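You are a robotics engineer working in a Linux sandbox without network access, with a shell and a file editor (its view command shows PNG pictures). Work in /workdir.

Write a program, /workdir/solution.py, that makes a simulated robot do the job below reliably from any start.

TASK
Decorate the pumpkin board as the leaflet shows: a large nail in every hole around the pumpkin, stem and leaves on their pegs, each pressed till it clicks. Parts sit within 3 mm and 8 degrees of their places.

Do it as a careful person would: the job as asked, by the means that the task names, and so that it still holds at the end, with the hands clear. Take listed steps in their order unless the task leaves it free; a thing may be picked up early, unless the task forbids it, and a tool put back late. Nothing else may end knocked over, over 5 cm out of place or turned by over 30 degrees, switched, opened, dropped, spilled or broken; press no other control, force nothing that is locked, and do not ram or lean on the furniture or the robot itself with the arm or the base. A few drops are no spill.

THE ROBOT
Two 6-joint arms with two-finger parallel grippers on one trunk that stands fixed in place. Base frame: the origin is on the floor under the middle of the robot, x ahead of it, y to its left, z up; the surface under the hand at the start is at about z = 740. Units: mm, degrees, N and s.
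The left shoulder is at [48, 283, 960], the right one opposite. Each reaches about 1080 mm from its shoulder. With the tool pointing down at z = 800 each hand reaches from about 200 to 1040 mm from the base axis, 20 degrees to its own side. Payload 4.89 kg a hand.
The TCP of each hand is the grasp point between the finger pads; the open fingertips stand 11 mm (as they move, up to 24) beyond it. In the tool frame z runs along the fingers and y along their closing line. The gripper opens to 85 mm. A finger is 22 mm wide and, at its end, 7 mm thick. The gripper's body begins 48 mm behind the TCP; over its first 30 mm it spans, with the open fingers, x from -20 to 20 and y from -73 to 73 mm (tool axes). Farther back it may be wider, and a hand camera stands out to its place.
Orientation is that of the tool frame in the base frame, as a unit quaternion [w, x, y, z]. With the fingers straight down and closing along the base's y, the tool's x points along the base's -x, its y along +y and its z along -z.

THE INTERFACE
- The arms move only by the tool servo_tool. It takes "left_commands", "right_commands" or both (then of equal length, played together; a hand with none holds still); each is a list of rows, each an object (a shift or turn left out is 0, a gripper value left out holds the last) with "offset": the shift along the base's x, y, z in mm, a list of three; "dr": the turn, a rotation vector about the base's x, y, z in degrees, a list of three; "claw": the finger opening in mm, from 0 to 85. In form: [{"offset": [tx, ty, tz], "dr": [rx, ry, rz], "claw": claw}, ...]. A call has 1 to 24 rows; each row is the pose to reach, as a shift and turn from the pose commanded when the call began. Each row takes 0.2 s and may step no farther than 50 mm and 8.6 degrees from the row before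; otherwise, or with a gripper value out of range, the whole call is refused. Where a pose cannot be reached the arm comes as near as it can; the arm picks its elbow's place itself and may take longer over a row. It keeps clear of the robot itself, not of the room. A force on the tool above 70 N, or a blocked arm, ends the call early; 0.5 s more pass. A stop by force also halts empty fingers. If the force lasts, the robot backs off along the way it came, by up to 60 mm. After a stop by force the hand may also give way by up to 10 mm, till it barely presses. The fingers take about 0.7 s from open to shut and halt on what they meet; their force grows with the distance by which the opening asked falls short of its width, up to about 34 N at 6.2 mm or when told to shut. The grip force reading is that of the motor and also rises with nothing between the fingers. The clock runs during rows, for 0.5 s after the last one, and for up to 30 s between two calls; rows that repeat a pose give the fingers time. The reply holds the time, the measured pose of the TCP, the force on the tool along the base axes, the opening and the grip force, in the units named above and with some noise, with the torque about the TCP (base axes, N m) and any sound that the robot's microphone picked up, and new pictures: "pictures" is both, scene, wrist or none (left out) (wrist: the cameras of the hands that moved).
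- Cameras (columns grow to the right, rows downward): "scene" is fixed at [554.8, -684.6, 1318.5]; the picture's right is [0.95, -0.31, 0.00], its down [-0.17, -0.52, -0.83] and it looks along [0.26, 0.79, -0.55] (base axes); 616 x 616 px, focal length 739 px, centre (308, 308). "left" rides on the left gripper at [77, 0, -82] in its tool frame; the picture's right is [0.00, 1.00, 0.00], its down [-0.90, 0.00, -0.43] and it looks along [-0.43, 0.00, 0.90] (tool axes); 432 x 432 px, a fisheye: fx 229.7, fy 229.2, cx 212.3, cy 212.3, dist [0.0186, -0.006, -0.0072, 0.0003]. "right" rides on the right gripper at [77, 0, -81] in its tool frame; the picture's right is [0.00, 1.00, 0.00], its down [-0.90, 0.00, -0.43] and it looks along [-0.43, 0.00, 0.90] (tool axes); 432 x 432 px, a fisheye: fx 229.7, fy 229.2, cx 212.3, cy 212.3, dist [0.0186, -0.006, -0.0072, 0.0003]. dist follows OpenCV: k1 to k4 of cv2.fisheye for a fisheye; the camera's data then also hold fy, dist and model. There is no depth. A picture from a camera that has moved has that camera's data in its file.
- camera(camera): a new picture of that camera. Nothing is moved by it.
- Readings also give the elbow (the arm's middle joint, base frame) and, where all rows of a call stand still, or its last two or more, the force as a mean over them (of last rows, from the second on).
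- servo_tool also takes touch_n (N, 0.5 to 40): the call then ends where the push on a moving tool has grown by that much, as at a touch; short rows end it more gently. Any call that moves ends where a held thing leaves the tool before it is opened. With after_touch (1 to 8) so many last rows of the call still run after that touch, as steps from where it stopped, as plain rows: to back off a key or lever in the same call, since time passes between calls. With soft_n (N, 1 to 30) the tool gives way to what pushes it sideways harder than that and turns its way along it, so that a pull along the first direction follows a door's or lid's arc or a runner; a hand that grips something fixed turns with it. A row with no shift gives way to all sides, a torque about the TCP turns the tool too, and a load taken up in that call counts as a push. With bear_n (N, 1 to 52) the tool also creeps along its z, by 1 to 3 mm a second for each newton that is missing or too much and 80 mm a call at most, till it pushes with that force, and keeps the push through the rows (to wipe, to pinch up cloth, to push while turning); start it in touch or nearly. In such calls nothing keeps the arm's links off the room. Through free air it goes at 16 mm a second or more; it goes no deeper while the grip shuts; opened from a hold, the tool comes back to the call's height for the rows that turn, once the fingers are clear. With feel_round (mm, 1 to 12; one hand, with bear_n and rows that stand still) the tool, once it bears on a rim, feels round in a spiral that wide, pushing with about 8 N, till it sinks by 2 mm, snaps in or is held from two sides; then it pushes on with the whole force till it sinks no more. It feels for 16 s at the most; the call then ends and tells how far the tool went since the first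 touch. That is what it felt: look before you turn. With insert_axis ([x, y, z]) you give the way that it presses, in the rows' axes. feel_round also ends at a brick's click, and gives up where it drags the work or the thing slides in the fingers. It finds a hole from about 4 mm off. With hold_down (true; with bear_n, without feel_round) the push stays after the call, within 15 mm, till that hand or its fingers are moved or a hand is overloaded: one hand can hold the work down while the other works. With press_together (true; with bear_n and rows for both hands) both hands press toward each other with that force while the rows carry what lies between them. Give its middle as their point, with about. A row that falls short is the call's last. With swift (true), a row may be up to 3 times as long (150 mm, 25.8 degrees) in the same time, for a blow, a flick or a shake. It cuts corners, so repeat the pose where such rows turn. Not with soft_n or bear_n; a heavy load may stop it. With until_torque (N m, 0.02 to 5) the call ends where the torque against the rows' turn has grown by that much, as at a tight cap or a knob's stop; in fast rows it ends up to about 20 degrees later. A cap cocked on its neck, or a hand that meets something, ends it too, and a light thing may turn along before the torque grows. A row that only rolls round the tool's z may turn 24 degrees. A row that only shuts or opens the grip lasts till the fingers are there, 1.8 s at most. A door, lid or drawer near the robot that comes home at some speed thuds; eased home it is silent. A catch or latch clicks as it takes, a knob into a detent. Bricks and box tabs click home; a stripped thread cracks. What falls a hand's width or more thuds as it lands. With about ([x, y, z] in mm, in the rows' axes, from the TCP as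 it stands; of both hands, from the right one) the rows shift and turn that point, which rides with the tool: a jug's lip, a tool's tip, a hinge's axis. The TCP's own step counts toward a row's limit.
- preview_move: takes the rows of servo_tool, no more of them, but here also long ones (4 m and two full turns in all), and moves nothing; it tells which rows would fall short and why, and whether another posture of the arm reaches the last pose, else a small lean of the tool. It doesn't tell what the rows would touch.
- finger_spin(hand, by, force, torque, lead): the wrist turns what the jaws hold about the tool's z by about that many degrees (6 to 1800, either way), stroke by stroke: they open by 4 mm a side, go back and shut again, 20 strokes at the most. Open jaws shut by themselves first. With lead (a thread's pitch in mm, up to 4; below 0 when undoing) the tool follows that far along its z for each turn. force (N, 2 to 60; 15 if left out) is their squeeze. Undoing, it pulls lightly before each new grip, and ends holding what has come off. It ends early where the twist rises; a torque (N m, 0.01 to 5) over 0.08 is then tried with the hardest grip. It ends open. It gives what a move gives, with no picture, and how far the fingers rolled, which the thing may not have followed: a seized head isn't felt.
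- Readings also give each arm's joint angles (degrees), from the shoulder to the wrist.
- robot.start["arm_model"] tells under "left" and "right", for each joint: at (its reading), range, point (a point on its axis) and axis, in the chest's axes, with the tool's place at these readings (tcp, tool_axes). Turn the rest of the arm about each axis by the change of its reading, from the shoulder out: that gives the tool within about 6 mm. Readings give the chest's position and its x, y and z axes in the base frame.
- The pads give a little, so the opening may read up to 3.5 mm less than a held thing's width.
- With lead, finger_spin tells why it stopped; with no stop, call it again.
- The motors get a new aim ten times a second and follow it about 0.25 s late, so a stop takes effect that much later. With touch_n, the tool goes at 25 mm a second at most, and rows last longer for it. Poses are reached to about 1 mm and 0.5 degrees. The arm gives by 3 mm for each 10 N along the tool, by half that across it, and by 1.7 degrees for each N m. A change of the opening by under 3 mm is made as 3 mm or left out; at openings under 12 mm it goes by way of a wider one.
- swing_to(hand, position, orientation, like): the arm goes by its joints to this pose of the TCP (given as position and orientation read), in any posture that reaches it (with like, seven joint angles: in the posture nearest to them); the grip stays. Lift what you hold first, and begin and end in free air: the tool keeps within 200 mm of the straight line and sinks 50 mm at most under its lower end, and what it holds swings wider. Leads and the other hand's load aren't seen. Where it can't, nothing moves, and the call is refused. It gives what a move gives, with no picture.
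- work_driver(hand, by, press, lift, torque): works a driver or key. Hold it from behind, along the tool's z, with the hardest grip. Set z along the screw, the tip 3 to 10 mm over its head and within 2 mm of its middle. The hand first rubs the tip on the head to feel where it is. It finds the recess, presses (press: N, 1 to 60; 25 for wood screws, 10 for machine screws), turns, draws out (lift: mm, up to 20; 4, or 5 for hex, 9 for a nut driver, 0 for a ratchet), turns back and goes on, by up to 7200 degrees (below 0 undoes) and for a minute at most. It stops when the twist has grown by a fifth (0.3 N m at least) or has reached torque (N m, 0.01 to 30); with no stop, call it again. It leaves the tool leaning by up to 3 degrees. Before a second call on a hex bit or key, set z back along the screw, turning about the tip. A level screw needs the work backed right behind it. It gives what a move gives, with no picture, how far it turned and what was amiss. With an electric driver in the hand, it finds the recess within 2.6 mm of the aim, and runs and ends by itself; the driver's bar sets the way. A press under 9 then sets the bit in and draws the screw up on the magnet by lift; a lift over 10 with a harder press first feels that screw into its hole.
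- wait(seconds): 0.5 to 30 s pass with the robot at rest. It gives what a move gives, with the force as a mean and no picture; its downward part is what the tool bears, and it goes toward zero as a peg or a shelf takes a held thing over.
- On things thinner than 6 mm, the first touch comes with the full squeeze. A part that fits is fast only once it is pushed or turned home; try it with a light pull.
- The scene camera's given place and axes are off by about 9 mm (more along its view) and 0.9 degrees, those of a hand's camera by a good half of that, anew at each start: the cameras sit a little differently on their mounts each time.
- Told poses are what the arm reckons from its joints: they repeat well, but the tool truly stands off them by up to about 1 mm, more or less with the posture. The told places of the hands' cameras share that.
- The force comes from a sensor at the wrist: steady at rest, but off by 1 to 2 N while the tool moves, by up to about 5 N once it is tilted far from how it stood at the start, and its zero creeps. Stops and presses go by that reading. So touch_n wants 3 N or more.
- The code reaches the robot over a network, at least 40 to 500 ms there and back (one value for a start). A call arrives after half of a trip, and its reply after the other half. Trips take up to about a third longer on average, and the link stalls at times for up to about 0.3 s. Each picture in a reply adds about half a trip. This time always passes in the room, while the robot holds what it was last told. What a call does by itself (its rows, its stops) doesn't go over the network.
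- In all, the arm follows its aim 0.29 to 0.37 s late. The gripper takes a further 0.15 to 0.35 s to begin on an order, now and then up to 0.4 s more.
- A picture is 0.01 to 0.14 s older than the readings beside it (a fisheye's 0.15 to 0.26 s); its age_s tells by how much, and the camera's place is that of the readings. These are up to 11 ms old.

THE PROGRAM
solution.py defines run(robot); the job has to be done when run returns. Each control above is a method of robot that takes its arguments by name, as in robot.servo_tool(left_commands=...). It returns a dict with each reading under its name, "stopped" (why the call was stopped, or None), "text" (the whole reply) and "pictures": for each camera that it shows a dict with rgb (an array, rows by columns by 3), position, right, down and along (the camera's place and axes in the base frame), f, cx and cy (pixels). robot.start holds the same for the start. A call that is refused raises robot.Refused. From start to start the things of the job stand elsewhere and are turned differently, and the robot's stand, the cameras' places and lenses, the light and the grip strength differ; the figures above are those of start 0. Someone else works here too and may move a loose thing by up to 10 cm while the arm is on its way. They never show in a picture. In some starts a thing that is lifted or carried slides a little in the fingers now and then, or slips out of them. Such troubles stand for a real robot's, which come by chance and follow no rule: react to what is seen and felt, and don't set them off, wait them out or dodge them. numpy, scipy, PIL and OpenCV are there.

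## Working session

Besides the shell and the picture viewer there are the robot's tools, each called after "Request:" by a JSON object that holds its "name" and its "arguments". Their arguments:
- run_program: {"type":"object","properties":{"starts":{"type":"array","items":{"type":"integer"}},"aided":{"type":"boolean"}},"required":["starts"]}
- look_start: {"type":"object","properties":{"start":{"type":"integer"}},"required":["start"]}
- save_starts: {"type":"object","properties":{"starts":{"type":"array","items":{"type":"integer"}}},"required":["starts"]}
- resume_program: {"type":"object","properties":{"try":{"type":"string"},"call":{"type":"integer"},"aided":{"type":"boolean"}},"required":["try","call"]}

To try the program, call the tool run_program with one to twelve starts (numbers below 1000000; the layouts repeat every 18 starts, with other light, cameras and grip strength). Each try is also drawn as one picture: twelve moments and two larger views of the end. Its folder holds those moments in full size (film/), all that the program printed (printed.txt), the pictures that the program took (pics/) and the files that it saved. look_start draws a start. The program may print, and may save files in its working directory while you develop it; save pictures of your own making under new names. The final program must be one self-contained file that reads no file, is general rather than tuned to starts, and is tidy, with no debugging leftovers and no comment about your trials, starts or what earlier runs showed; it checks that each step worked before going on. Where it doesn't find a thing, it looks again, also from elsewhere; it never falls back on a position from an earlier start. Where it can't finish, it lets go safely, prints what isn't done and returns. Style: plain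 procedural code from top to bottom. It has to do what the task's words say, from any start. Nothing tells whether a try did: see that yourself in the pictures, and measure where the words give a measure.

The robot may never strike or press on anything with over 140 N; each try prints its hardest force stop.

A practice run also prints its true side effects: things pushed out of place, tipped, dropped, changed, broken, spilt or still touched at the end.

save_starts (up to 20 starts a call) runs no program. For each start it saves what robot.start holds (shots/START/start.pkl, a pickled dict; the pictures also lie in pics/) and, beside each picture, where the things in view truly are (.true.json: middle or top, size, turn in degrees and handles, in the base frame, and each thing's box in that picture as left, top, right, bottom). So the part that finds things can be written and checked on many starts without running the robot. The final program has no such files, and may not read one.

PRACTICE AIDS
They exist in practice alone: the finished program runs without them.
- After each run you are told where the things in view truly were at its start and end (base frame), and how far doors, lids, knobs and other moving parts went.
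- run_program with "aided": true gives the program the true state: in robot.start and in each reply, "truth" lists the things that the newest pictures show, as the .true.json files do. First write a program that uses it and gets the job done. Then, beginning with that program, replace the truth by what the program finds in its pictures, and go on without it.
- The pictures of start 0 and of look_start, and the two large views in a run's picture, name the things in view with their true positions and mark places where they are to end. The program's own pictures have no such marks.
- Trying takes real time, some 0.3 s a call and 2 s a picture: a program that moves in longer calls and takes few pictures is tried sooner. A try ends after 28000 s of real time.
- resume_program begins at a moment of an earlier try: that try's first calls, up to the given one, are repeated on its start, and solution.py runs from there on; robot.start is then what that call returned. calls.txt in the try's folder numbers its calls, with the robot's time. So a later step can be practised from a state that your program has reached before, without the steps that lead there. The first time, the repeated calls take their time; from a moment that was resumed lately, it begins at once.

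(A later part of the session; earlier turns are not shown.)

View /workdir/v/a.png

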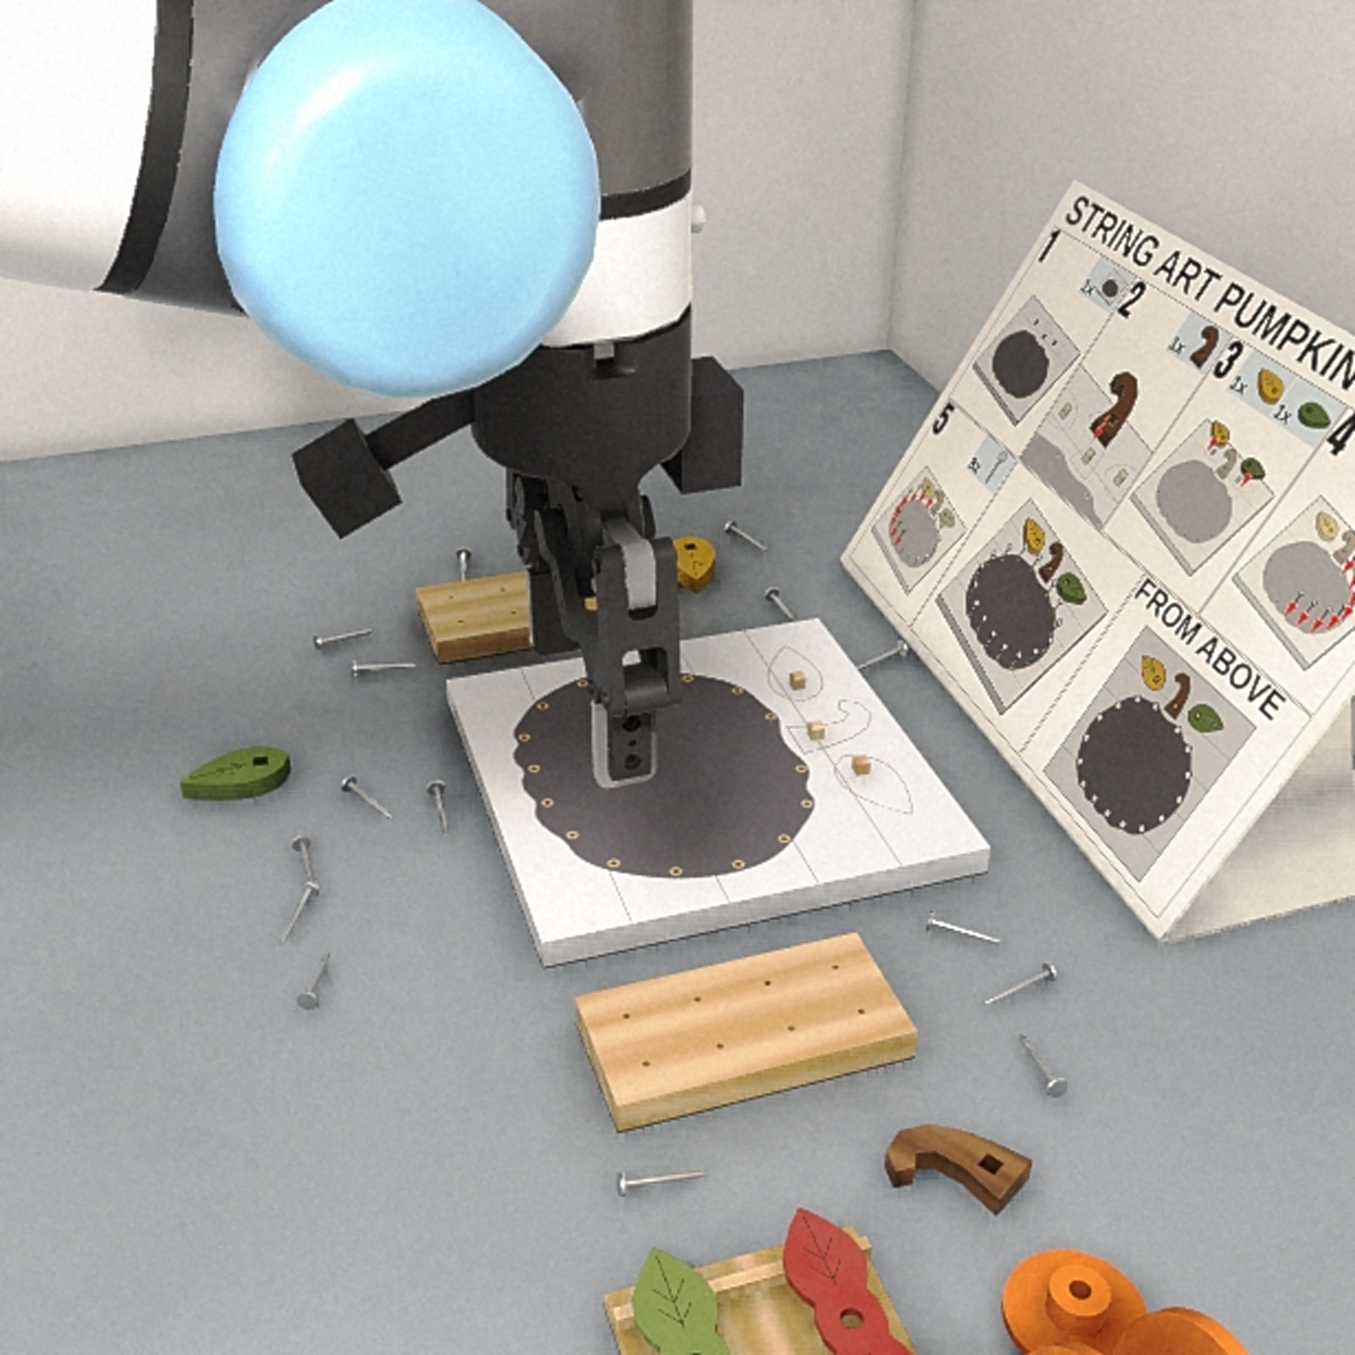

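View /workdir/v/m0.png

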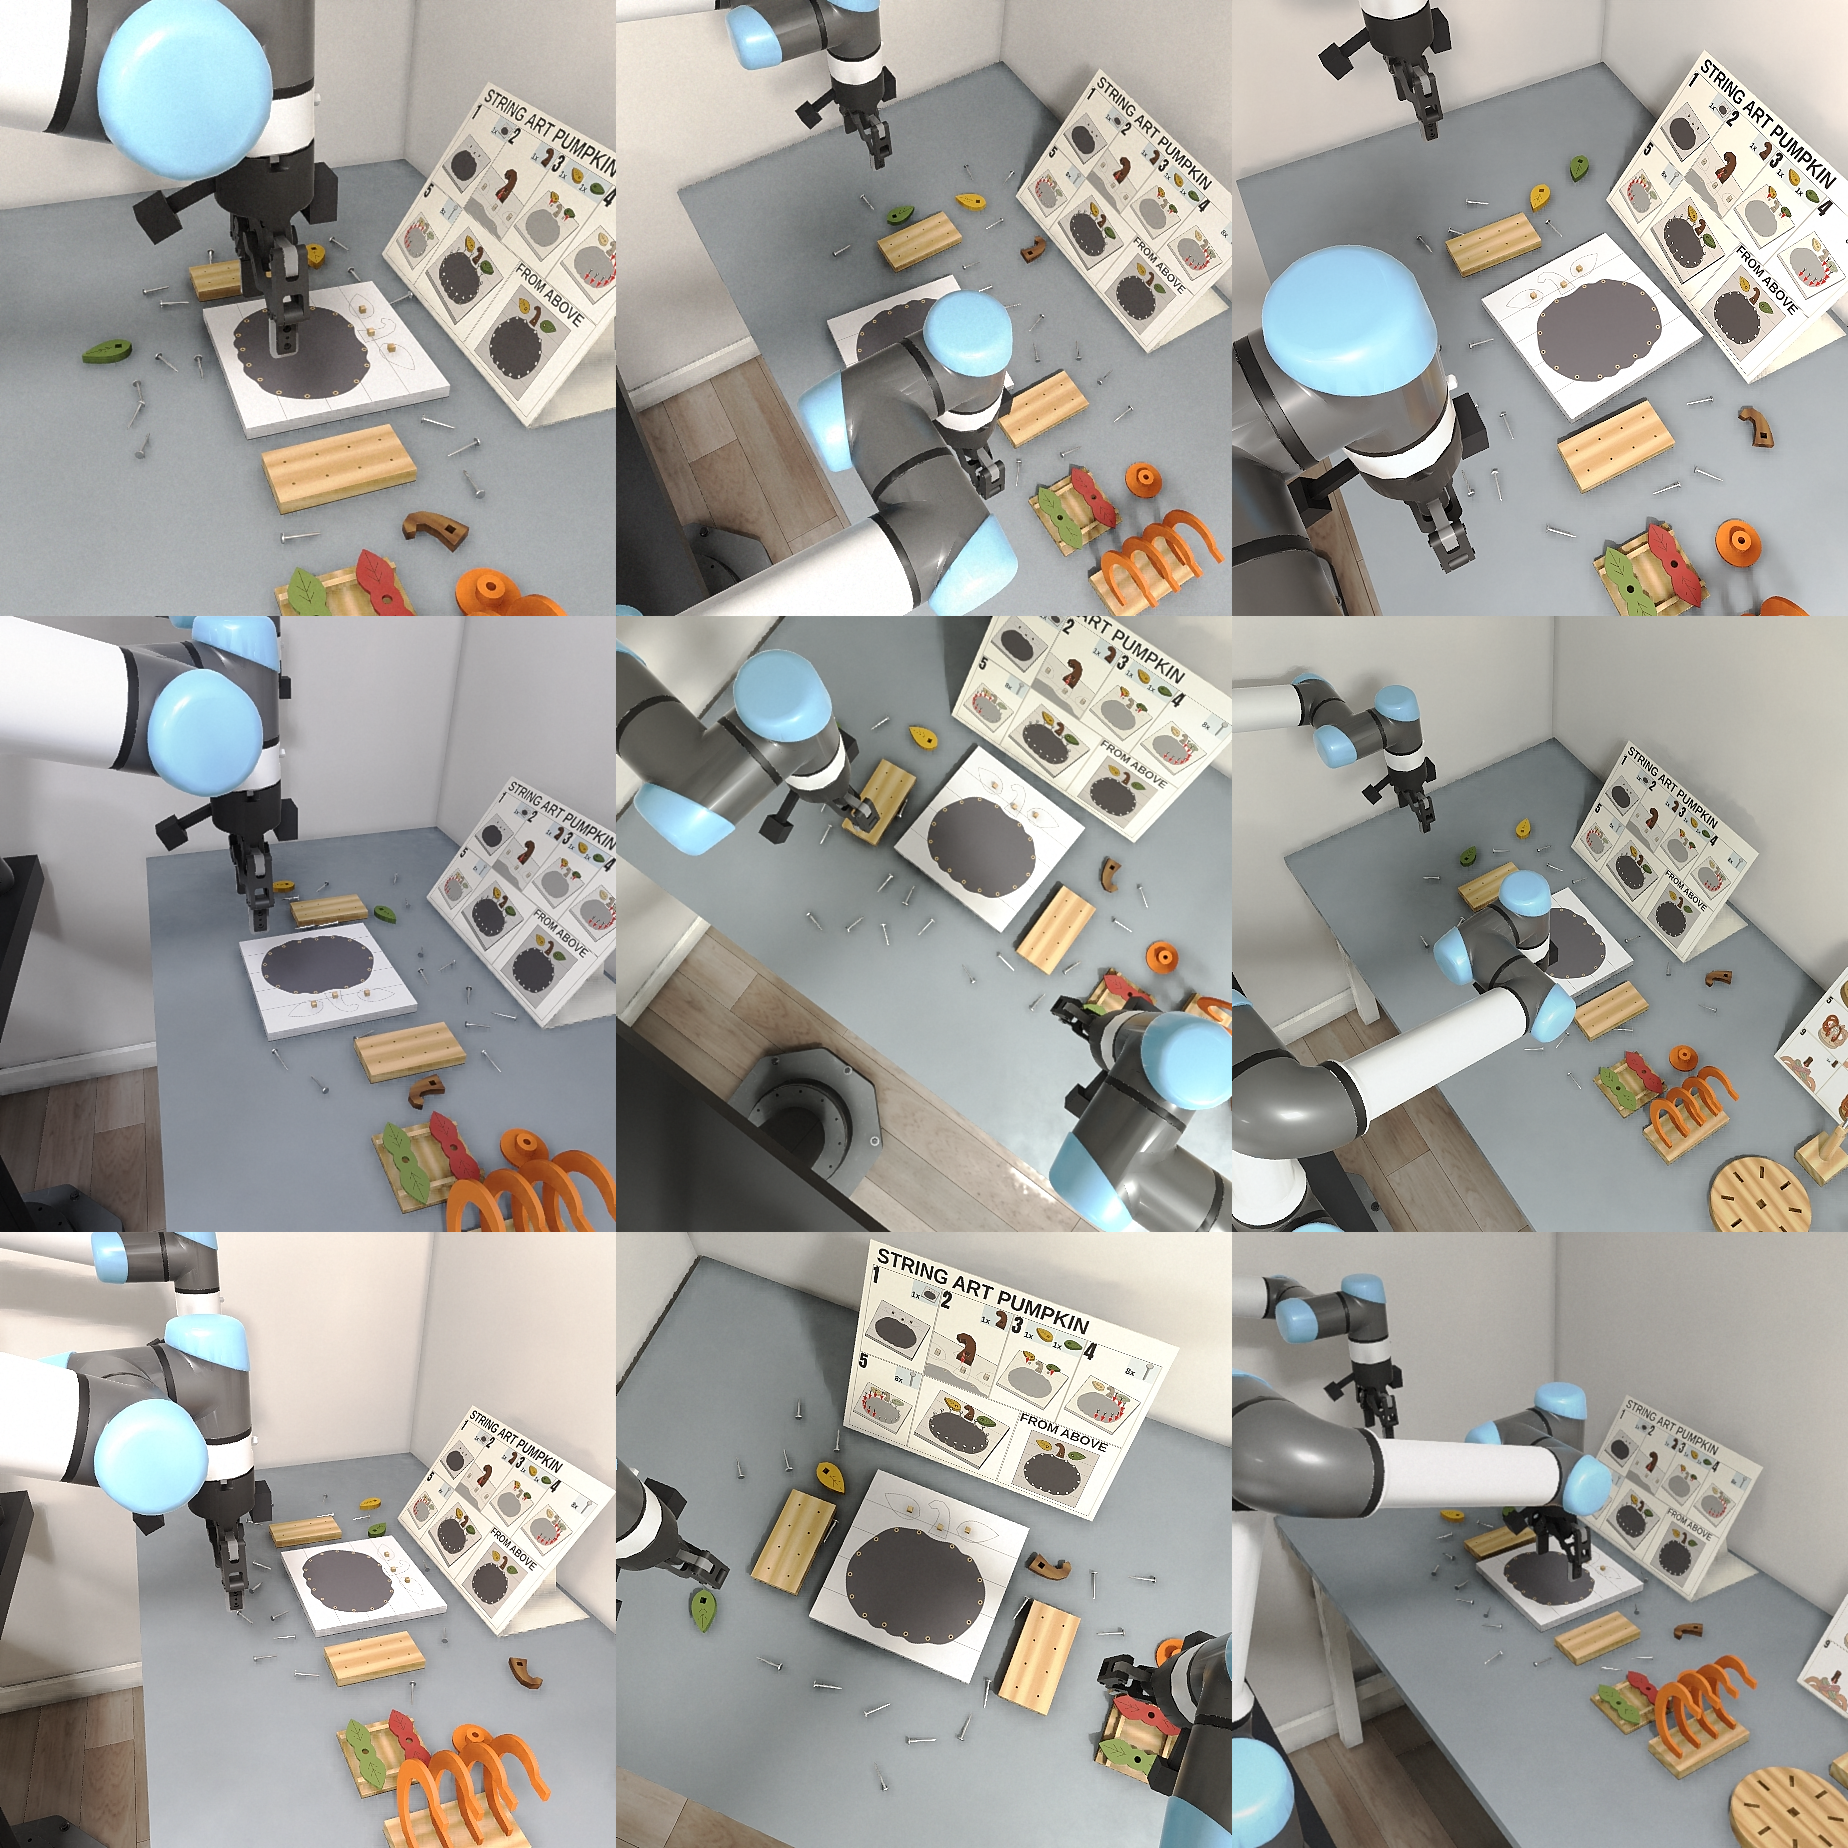

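View /workdir/v/m1.png

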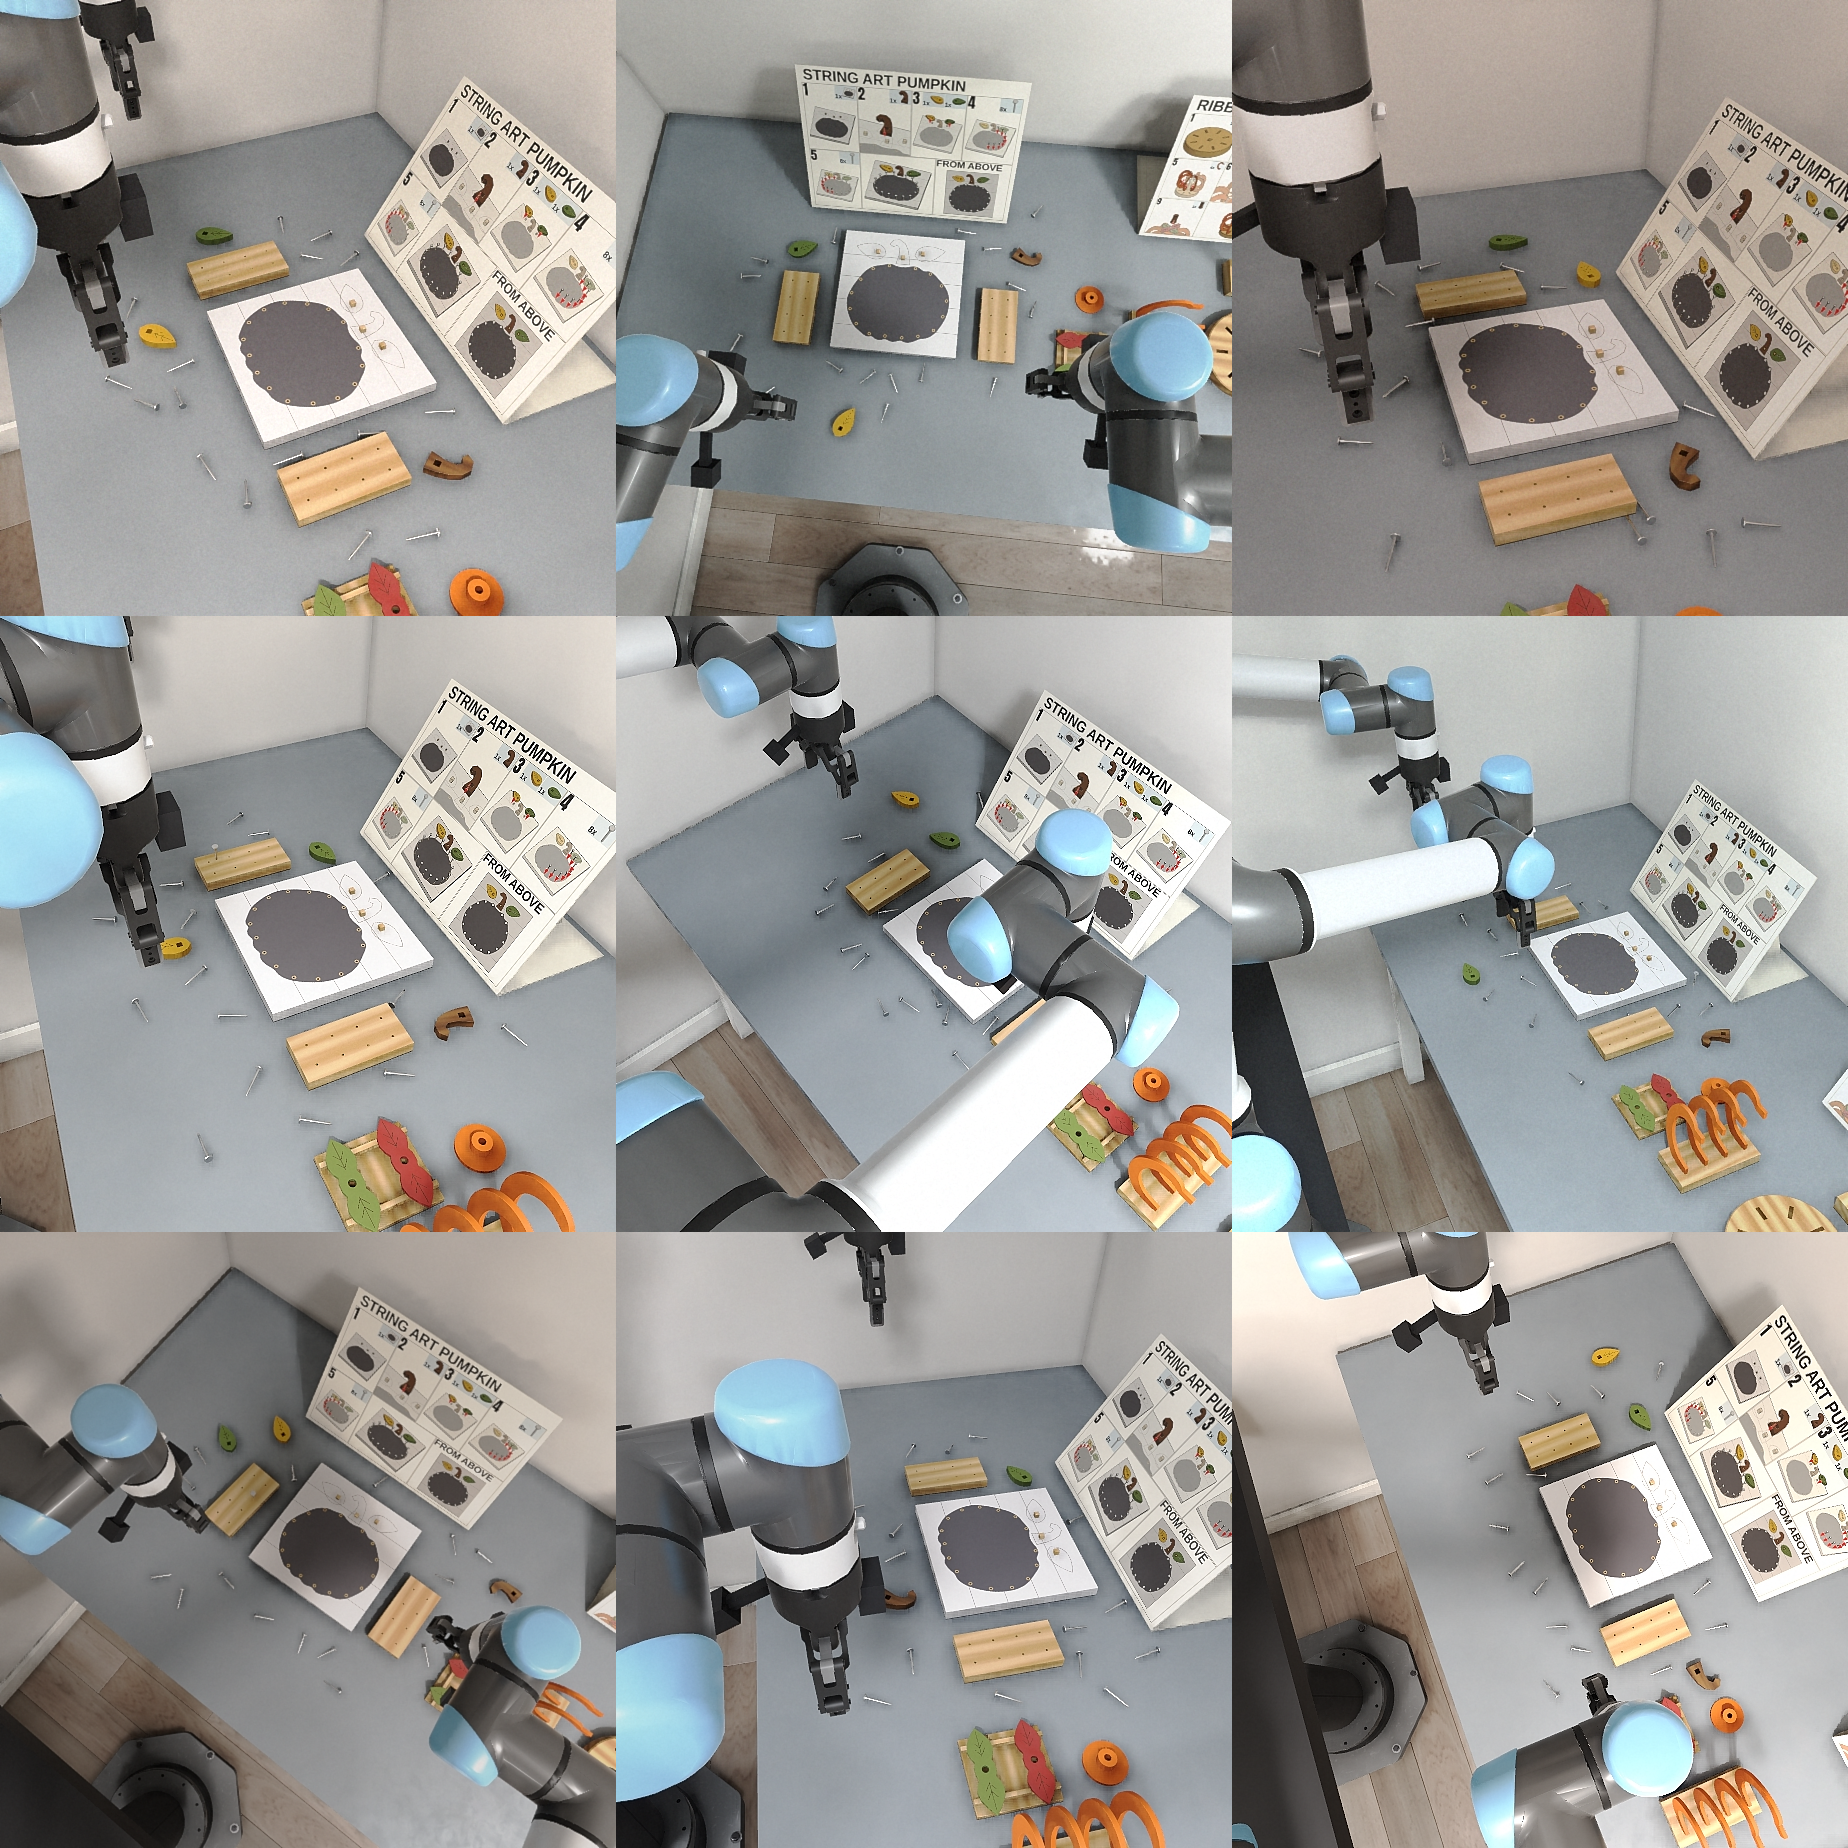

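```bash
cd /workdir; python3 -c "
import json,pickle,numpy as np
for i in range(18):
    T={}
    for c in ['scene','left','right']:
        for t in json.load(open(f'shots/{i}/pics/000_{c}.true.json'))['things']:
            T[(t['name'],tuple(t['centre']))]=t
    d=pickle.load(open(f'shots/{i}/start.pkl','rb'))
    print(i,len(T),set(k[0] for k in T),d['left_position'],d['right_position'],d['left_orientation'],d['chest position'], d['pictures']['left']['f'], d['pictures']['scene']['f'])
    for k,t in T.items():
        if 'board' in k[0]: print('   B',t['centre'],t['yaw'],t['size'],t['foot_top_z'])
    print('   ',[(int(t['centre'][0]),int(t['centre'][1]),int(t['centre'][2]),int(t['yaw']),t['tilt']) for k,t in T.items() if 'nail' in k[0]])
"
python3 -c "
import cv2,numpy as np
im=cv2.imread('/workdir/shots/7/pics/000_scene.png')
cv2.imwrite('/workdir/v/a.png',cv2.resize(im[0:300,210:580],None,fx=4,fy=4,interpolation=cv2.INTER_CUBIC))
"
```

```text
0 16 {'large nail', 'drilled pumpkin board'} [575.3, 240.0, 1013.6] [681.4, -205.8, 979.8] [0.0, 0.0, 1.0, 0.0] [0.2, -0.1, 959.8] 229.7 739.4
   B [807.0, 22.0, 753.0] -91.0 [250.0, 250.0, 27.0] [740.0, 767.0]
    [(819, 365, 743, 64, 84), (651, 198, 743, 64, 84), (925, 185, 743, -16, 84), (937, 288, 743, 3, 84), (727, 307, 743, -172, 84), (632, 242, 743, 82, 84), (619, 60, 743, 7, 84), (961, 108, 743, -99, 84), (903, -192, 743, 121, 84), (896, -147, 743, -105, 84), (697, -249, 743, 64, 84), (888, -239, 743, 19, 84), (570, -75, 743, 135, 84), (656, 38, 743, -25, 84), (578, 11, 743, -18, 84)]
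1 16 {'curly stem', 'large nail', 'drilled pumpkin board'} [664.7, 233.5, 1058.9] [522.6, -281.9, 1081.2] [0.0, 0.0, 1.0, 0.0] [-0.1, -0.1, 959.9] 229.7 751.4
   B [634.0, 15.0, 753.0] 174.0 [250.0, 250.0, 27.0] [740.0, 767.0]
    [(941, 336, 743, -32, 84), (911, 197, 743, 114, 84), (823, 136, 743, 66, 84), (721, 371, 743, -151, 84), (1001, 284, 743, -86, 84), (622, 292, 743, 78, 84), (819, -83, 743, -3, 84), (885, -117, 743, 127, 84), (897, -184, 743, -54, 84), (877, -257, 743, 119, 84), (666, -254, 743, 163, 84), (852, -34, 743, -92, 84), (650, -182, 743, 133, 84), (764, -266, 743, -73, 84)]
2 16 {'large nail', 'drilled pumpkin board'} [675.4, 239.6, 1055.2] [507.8, -237.2, 1057.0] [0.0, 0.001, 1.0, 0.001] [-0.0, 0.2, 960.1] 229.7 634.1
   B [831.0, 19.0, 753.0] 7.0 [250.0, 250.0, 27.0] [740.0, 767.0]
    [(585, 93, 743, 76, 84), (552, 233, 743, -163, 84), (558, 292, 743, -113, 84), (872, 217, 743, -10, 84), (662, 63, 743, 64, 84), (656, 287, 743, -144, 84), (719, 284, 743, 24, 84), (776, 337, 743, 39, 84), (906, -175, 743, 94, 84), (638, -83, 743, -161, 84), (593, -34, 743, -107, 84), (854, -273, 743, -117, 84), (589, -155, 743, -170, 84), (791, -263, 743, -121, 84), (553, -131, 743, 154, 84)]
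3 16 {'curly stem', 'large nail', 'drilled pumpkin board'} [666.6, 395.3, 1058.1] [542.1, -142.9, 1019.0] [0.0, -0.001, 1.0, 0.0] [0.1, -0.2, 959.9] 229.7 544.7
   B [685.0, 28.0, 753.0] -179.0 [250.0, 250.0, 27.0] [740.0, 767.0]
    [(747, 189, 743, 108, 84), (893, 57, 743, -9, 84), (695, 308, 743, 101, 84), (778, 337, 743, 149, 84), (862, -20, 743, -162, 84), (697, 190, 743, 107, 84), (873, -226, 743, -12, 84), (945, -142, 743, 69, 84), (913, -85, 743, -52, 84), (572, -143, 743, -5, 84), (892, -152, 743, 50, 84), (914, 1, 743, -92, 84), (710, -126, 743, -47, 84), (613, -197, 743, 176, 84)]
4 16 {'large nail', 'drilled pumpkin board'} [656.6, 189.1, 1059.0] [612.6, -268.2, 1037.0] [-0.001, 0.0, 1.0, -0.001] [0.0, -0.0, 960.0] 229.7 589.9
   B [827.0, 16.0, 753.0] -93.0 [250.0, 250.0, 27.0] [740.0, 767.0]
    [(513, 182, 743, -173, 84), (571, 65, 743, 162, 84), (654, 267, 743, 119, 84), (705, 305, 743, 121, 84), (889, 316, 743, 92, 84), (646, 123, 743, 107, 84), (782, 182, 743, -54, 84), (656, 73, 743, 79, 84), (556, 122, 743, -82, 84), (907, -276, 743, -56, 84), (604, -98, 743, 137, 84), (637, -229, 743, 61, 84), (660, -143, 743, -11, 84), (624, 14, 743, -120, 84), (725, -243, 743, 48, 84)]
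5 16 {'curly stem', 'thick green leaf', 'large nail', 'drilled pumpkin board'} [614.3, 286.7, 1016.7] [556.7, -213.1, 1015.0] [0.0, 0.0, 1.0, 0.0] [0.0, 0.0, 960.0] 229.7 846.2
   B [772.0, 2.0, 753.0] 89.0 [250.0, 250.0, 27.0] [740.0, 767.0]
    [(708, 169, 743, 108, 84), (656, 339, 743, -153, 84), (549, 186, 743, 153, 84), (635, 181, 743, 143, 84), (840, 319, 743, -97, 84), (624, -284, 743, -156, 84), (939, -70, 743, 61, 84), (952, -176, 743, -15, 84), (560, -92, 743, -100, 84), (954, -301, 743, 51, 84), (775, -243, 743, -154, 84), (596, -177, 743, -148, 84), (655, -194, 743, -94, 84)]
6 16 {'curly stem', 'large nail', 'drilled pumpkin board'} [572.7, 292.9, 1059.0] [530.5, -181.2, 990.5] [0.0, 0.0, 1.0, 0.0] [0.0, 0.0, 960.0] 229.7 545.7
   B [810.0, 75.0, 753.0] -90.0 [250.0, 250.0, 27.0] [740.0, 767.0]
    [(706, 414, 743, 163, 84), (850, 421, 743, -50, 84), (829, 346, 743, 104, 84), (642, 182, 743, 27, 84), (661, 357, 743, 34, 84), (578, 30, 743, -126, 84), (966, 96, 743, 7, 84), (903, -105, 743, -6, 84), (790, -212, 743, -49, 84), (616, 116, 743, 115, 84), (592, -75, 743, 70, 84), (647, -131, 743, 52, 84), (641, 23, 743, 93, 84), (632, -37, 743, -127, 84)]
7 16 {'large nail', 'drilled pumpkin board'} [652.4, 260.6, 998.6] [715.6, -284.9, 999.6] [0.0, 0.0, 1.0, 0.0] [-0.0, 0.0, 960.0] 229.7 699.7
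   B [810.0, 25.0, 753.0] -90.0 [250.0, 250.0, 27.0] [740.0, 767.0]
    [(605, 84, 743, -6, 84), (899, 293, 743, -29, 84), (961, 232, 743, 89, 84), (817, 180, 743, -118, 84), (589, -69, 743, -132, 84), (603, 177, 743, 159, 84), (860, 356, 743, 108, 84), (990, 315, 743, 93, 84), (817, -131, 743, 98, 84), (604, 6, 743, -112, 84), (630, -118, 743, 66, 84), (893, -220, 743, 130, 84), (931, -283, 743, 35, 84), (523, -33, 743, 116, 84), (834, -265, 743, 45, 84)]
8 16 {'curly stem', 'large nail', 'drilled pumpkin board'} [557.9, 293.4, 1043.4] [641.8, -215.7, 988.4] [0.0, 0.0, 1.0, 0.0] [0.1, -0.1, 959.9] 229.7 846.2
   B [810.0, 25.0, 753.0] -90.0 [250.0, 250.0, 27.0] [740.0, 767.0]
    [(613, 195, 743, 116, 84), (659, 228, 743, 168, 84), (687, 302, 743, 100, 84), (633, 11, 743, 113, 84), (634, 117, 743, 90, 84), (792, 293, 743, 13, 84), (609, 65, 743, -170, 84), (798, -265, 743, -148, 84), (733, -260, 743, 30, 84), (615, -34, 743, -157, 84), (568, -116, 743, -101, 84), (885, -140, 743, -12, 84), (642, -174, 743, 71, 84), (966, -64, 743, -3, 84)]
9 16 {'large nail', 'drilled pumpkin board'} [660.3, 397.3, 987.6] [543.0, -139.9, 1083.7] [0.0, 0.0, 1.0, 0.0] [-0.0, -0.0, 960.1] 229.7 699.6
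   B [810.0, 25.0, 753.0] -90.0 [250.0, 250.0, 27.0] [740.0, 767.0]
    [(610, -99, 743, -8, 84), (918, 261, 743, 117, 84), (535, 77, 743, 24, 84), (867, 314, 743, -171, 84), (581, 213, 743, 170, 84), (622, 75, 743, 116, 84), (885, 218, 743, -100, 84), (938, 190, 743, -90, 84), (643, -150, 743, 143, 84), (814, -282, 743, 100, 84), (741, -265, 743, 139, 84), (605, 23, 743, 162, 84), (824, -132, 743, -84, 84), (707, -126, 743, 109, 84), (921, -135, 743, 88, 84)]
10 16 {'large nail', 'drilled pumpkin board'} [530.6, 180.1, 1088.5] [593.5, -252.7, 1083.9] [0.0, 0.0, 1.0, 0.0] [0.1, 0.2, 960.0] 229.7 543.7
   B [810.0, 25.0, 753.0] -90.0 [250.0, 250.0, 27.0] [740.0, 767.0]
    [(858, 329, 743, 10, 84), (927, 176, 743, 66, 84), (649, 140, 743, 129, 84), (566, 28, 743, -126, 84), (632, 70, 743, -159, 84), (583, 265, 743, -116, 84), (820, 338, 743, -13, 84), (675, 344, 743, 88, 84), (636, -178, 743, 99, 84), (928, -160, 743, -11, 84), (848, -216, 743, -174, 84), (1025, -252, 743, 32, 84), (625, 16, 743, 138, 84), (804, -251, 743, -85, 84), (653, -38, 743, -72, 84)]
11 16 {'large nail', 'drilled pumpkin board'} [541.0, 309.3, 1016.6] [577.7, -275.4, 1030.9] [0.0, 0.0, 1.0, 0.0] [-0.0, -0.1, 960.0] 229.7 782.7
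   B [810.0, 25.0, 753.0] -90.0 [250.0, 250.0, 27.0] [740.0, 767.0]
    [(644, 288, 743, -126, 84), (885, 223, 743, -78, 84), (840, 292, 743, -106, 84), (719, 339, 743, 89, 84), (589, 171, 743, 129, 84), (529, 162, 743, -155, 84), (625, 53, 743, 145, 84), (678, 185, 743, 107, 84), (824, -236, 743, 160, 84), (570, -30, 743, 53, 84), (586, -198, 743, 180, 84), (967, -92, 743, 26, 84), (662, -75, 743, 158, 84), (842, -215, 743, 26, 84), (949, -268, 743, 50, 84)]
12 16 {'large nail', 'drilled pumpkin board'} [651.1, 415.2, 1068.8] [539.9, -151.5, 1027.6] [0.001, 0.001, 1.0, 0.0] [0.1, -0.0, 960.1] 229.7 651.9
   B [810.0, 25.0, 753.0] -90.0 [250.0, 250.0, 27.0] [740.0, 767.0]
    [(958, 106, 743, -100, 84), (639, -70, 743, -88, 84), (635, 232, 743, 88, 84), (817, 308, 743, 94, 84), (516, 193, 743, -143, 84), (635, 138, 743, 154, 84), (720, 248, 767, 66, 0), (792, 368, 743, 136, 84), (526, -12, 743, -146, 84), (676, -259, 743, -98, 84), (800, -242, 743, 41, 84), (860, -132, 743, 99, 84), (627, -178, 743, 156, 84), (545, -235, 743, 161, 84), (969, -252, 743, -4, 84)]
13 16 {'large nail', 'drilled pumpkin board'} [692.9, 289.7, 1022.0] [672.0, -221.9, 1050.8] [0.0, 0.0, 1.0, 0.0] [-0.0, -0.1, 959.9] 229.7 779.9
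   B [810.0, 25.0, 753.0] -90.0 [250.0, 250.0, 27.0] [740.0, 767.0]
    [(773, 369, 743, 81, 84), (1044, 281, 743, -49, 84), (611, 122, 743, 120, 84), (625, -4, 743, -6, 84), (781, 295, 743, 104, 84), (632, 257, 743, 65, 84), (719, 178, 743, 43, 84), (676, 300, 743, 88, 84), (669, -20, 743, 139, 84), (982, -265, 743, 58, 84), (592, -194, 743, 139, 84), (663, -58, 743, 106, 84), (619, 157, 743, 53, 84), (704, -121, 743, 122, 84), (586, 26, 743, 143, 84)]
14 16 {'curly stem', 'thick green leaf', 'drilled pumpkin board', 'large nail', 'thick yellow leaf'} [512.9, 228.1, 1063.1] [544.4, -130.7, 1050.9] [0.001, 0.0, 1.0, 0.0] [-0.1, 0.0, 960.1] 229.7 846.2
   B [810.0, 25.0, 753.0] -90.0 [250.0, 250.0, 27.0] [740.0, 767.0]
    [(863, 218, 743, -15, 84), (720, 339, 743, 45, 84), (781, 320, 743, 132, 84), (633, 213, 743, -14, 84), (593, 293, 743, -24, 84), (617, -231, 743, 173, 84), (556, 41, 743, 107, 84), (608, -63, 743, 119, 84), (868, -158, 743, -88, 84), (928, -181, 743, 131, 84), (645, 42, 743, -127, 84), (959, -96, 743, -63, 84)]
15 16 {'large nail', 'drilled pumpkin board'} [621.1, 214.1, 1050.9] [716.5, -267.5, 987.6] [0.0, 0.0, 1.0, -0.001] [0.2, -0.1, 960.1] 229.7 564.3
   B [796.0, 13.0, 753.0] -89.0 [250.0, 250.0, 27.0] [740.0, 767.0]
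    [(869, 178, 743, -24, 84), (779, 354, 743, -180, 84), (593, 38, 743, -131, 84), (772, 205, 766, 50, 1), (534, 252, 743, 26, 84), (612, -100, 743, -140, 84), (718, 338, 743, 145, 84), (521, 193, 743, 137, 84), (606, 142, 743, -169, 84), (724, -259, 743, 159, 84), (943, -179, 743, -67, 84), (961, -243, 743, -23, 84), (596, -51, 743, -95, 84), (967, 20, 743, 53, 84), (569, -146, 743, 162, 84)]
16 16 {'large nail', 'drilled pumpkin board'} [646.3, 405.6, 1063.7] [516.3, -218.9, 1005.8] [0.0, 0.0, 1.0, 0.0] [-0.2, 0.2, 960.0] 229.7 593.4
   B [810.0, 125.0, 753.0] -90.0 [250.0, 250.0, 27.0] [740.0, 767.0]
    [(643, 208, 743, 118, 84), (859, 450, 743, -83, 84), (793, 425, 743, 124, 84), (629, 143, 743, 129, 84), (534, 378, 743, 99, 84), (708, 429, 743, 167, 84), (968, 172, 743, 111, 84), (577, 281, 743, 85, 84), (741, -152, 743, 40, 84), (618, -68, 743, -162, 84), (877, -57, 743, 69, 84), (889, -181, 743, 13, 84), (561, -121, 743, -92, 84), (953, -31, 743, -94, 84), (859, -121, 743, -175, 84)]
17 16 {'large nail', 'drilled pumpkin board'} [626.3, 256.4, 1062.4] [609.4, -289.1, 987.7] [0.001, 0.0, 1.0, 0.0] [0.1, -0.1, 960.0] 229.7 556.5
   B [810.0, 25.0, 753.0] -90.0 [250.0, 250.0, 27.0] [740.0, 767.0]
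    [(736, 353, 743, 20, 84), (588, 20, 743, 93, 84), (786, 330, 743, 175, 84), (612, 207, 743, 82, 84), (691, 184, 743, 86, 84), (878, 312, 743, 176, 84), (1018, 305, 743, -60, 84), (598, 274, 743, 82, 84), (887, -220, 743, 101, 84), (642, -166, 743, 37, 84), (617, -28, 743, 97, 84), (760, -252, 743, -114, 84), (894, -144, 743, -95, 84), (616, -110, 743, -133, 84), (584, 110, 743, -147, 84)]
```

View /workdir/v/a.png

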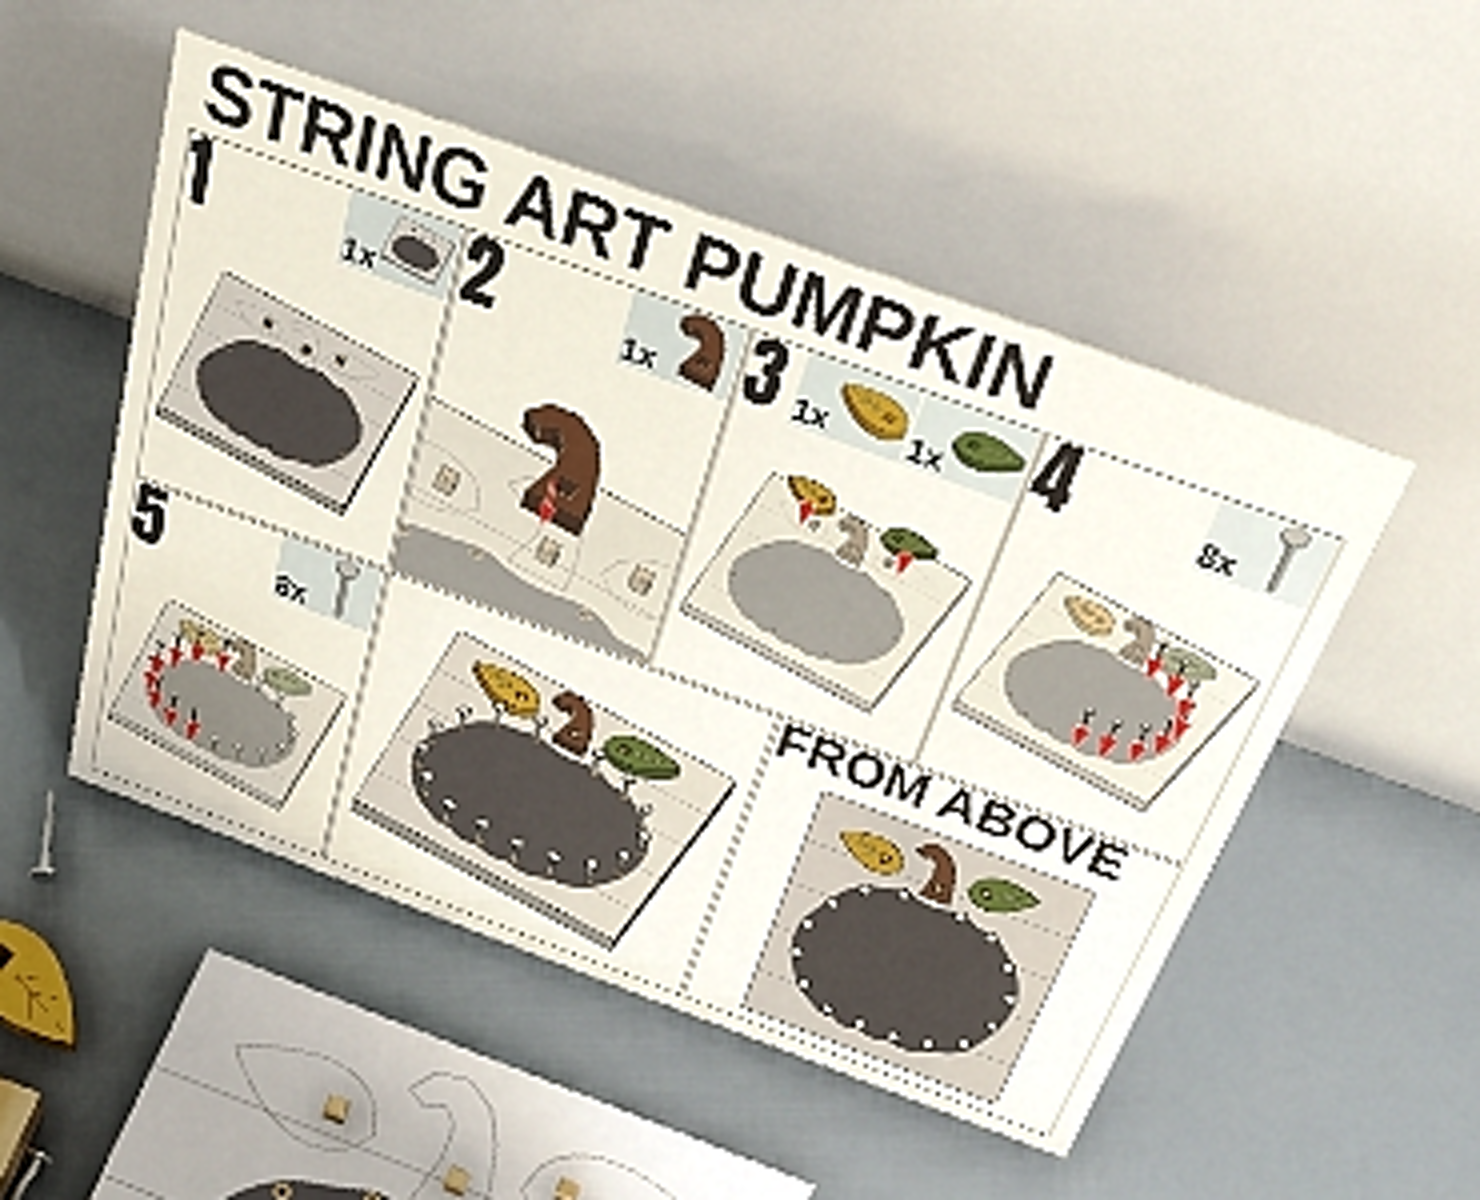

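Request:
{"name": "look_start", "arguments": {"start": 7}}

```text
time: 0.0
left_position: [652.4, 260.6, 998.6]
left_orientation: [0.0, 0.0, 1.0, 0.0]
left_wrist_force: [0.0, 0.0, 0.0]
left_moment: [0.0, 0.0, 0.0]
left_opening: 85.3
left_gripper_force: 0.0
left_joint angles: [2.5, 17.4, 0.0, 91.2, 108.6, 90.0, 2.5]
left_elbow: [187.0, 407.9, 1366.0]
right_position: [715.6, -284.9, 999.6]
right_orientation: [0.001, -0.001, 1.0, 0.001]
right_wrist_force: [0.0, 0.0, 0.0]
right_moment: [0.0, 0.0, 0.0]
right_opening: 85.3
right_gripper_force: 0.1
right_joint angles: [0.1, 24.7, 0.0, 80.8, 105.6, 89.9, 0.0]
right_elbow: [238.0, -412.9, 1346.2]
chest position: [-0.0, 0.0, 960.0]
chest axes: [[1.0, 0.0, 0.0], [0.0, 1.0, 0.0], [0.0, 0.0, 1.0]]
pictures: runs/002_start7/pics/000_scene.png, runs/002_start7/pics/000_right.png, runs/002_start7/pics/000_left.png
```

```bash
cd /workdir; python3 -c "
import cv2,numpy as np
im=cv2.imread('runs/002_start7/pics/000_scene.png')
a=cv2.resize(im,None,fx=2,fy=2,interpolation=cv2.INTER_CUBIC)
b=np.vstack([cv2.resize(cv2.imread(f'shots/7/pics/000_{c}.png'),(616,616),interpolation=cv2.INTER_CUBIC) for c in ['left','right']])
cv2.imwrite('v/a.png',np.hstack([a,b]))
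import json
for i in range(18):
    T={}
    for c in ['scene','left','right']:
        for t in json.load(open(f'shots/{i}/pics/000_{c}.true.json'))['things']:
            T[(t['name'],tuple(t['centre']))]=t
    for k,t in T.items():
        if 'nail' not in k[0] and 'board' not in k[0] or t['centre'][2]>760: print(i,t)
"
```

```text
1 {'name': 'curly stem', 'centre': [944.0, 105.0, 746.0], 'size': [45.0, 54.0, 12.0], 'yaw': -95.0, 'tilt': 0, 'foot_top_z': [740.0, 752.0]}
3 {'name': 'curly stem', 'centre': [752.0, -254.0, 746.0], 'size': [45.0, 54.0, 12.0], 'yaw': 90.0, 'tilt': 0, 'foot_top_z': [740.0, 752.0], 'box': [145, 253, 170, 278]}
5 {'name': 'curly stem', 'centre': [1021.0, -261.0, 746.0], 'size': [45.0, 54.0, 12.0], 'yaw': 43.0, 'tilt': 0, 'foot_top_z': [740.0, 752.0], 'box': [181, 332, 197, 348]}
5 {'name': 'thick green leaf', 'centre': [766.0, 345.0, 746.0], 'size': [62.0, 34.0, 12.0], 'yaw': 18.0, 'tilt': 0, 'foot_top_z': [740.0, 752.0], 'box': [411, 244, 423, 264]}
6 {'name': 'curly stem', 'centre': [981.0, -225.0, 746.0], 'size': [45.0, 54.0, 12.0], 'yaw': 154.0, 'tilt': 0, 'foot_top_z': [740.0, 752.0], 'box': [184, 336, 210, 347]}
8 {'name': 'curly stem', 'centre': [918.0, -256.0, 746.0], 'size': [45.0, 54.0, 12.0], 'yaw': 47.0, 'tilt': 0, 'foot_top_z': [740.0, 752.0], 'box': [179, 288, 200, 313]}
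12 {'name': 'large nail', 'centre': [720.0, 248.0, 767.0], 'size': [11.0, 11.0, 40.0], 'yaw': 66.0, 'tilt': 0, 'foot_top_z': [746.0, 787.0], 'box': [383, 247, 393, 258]}
14 {'name': 'curly stem', 'centre': [903.0, -257.0, 746.0], 'size': [45.0, 54.0, 12.0], 'yaw': 59.0, 'tilt': 0, 'foot_top_z': [740.0, 752.0], 'box': [153, 295, 168, 316]}
14 {'name': 'thick green leaf', 'centre': [543.0, 114.0, 746.0], 'size': [62.0, 34.0, 12.0], 'yaw': 77.0, 'tilt': 0, 'foot_top_z': [740.0, 752.0], 'box': [325, 147, 357, 169]}
14 {'name': 'thick yellow leaf', 'centre': [793.0, 401.0, 746.0], 'size': [63.0, 34.0, 12.0], 'yaw': 109.0, 'tilt': 0, 'foot_top_z': [740.0, 752.0], 'box': [393, 249, 411, 264]}
15 {'name': 'large nail', 'centre': [772.0, 205.0, 766.0], 'size': [11.0, 11.0, 40.0], 'yaw': 50.0, 'tilt': 1, 'foot_top_z': [746.0, 786.0], 'box': [430, 202, 440, 210]}
```

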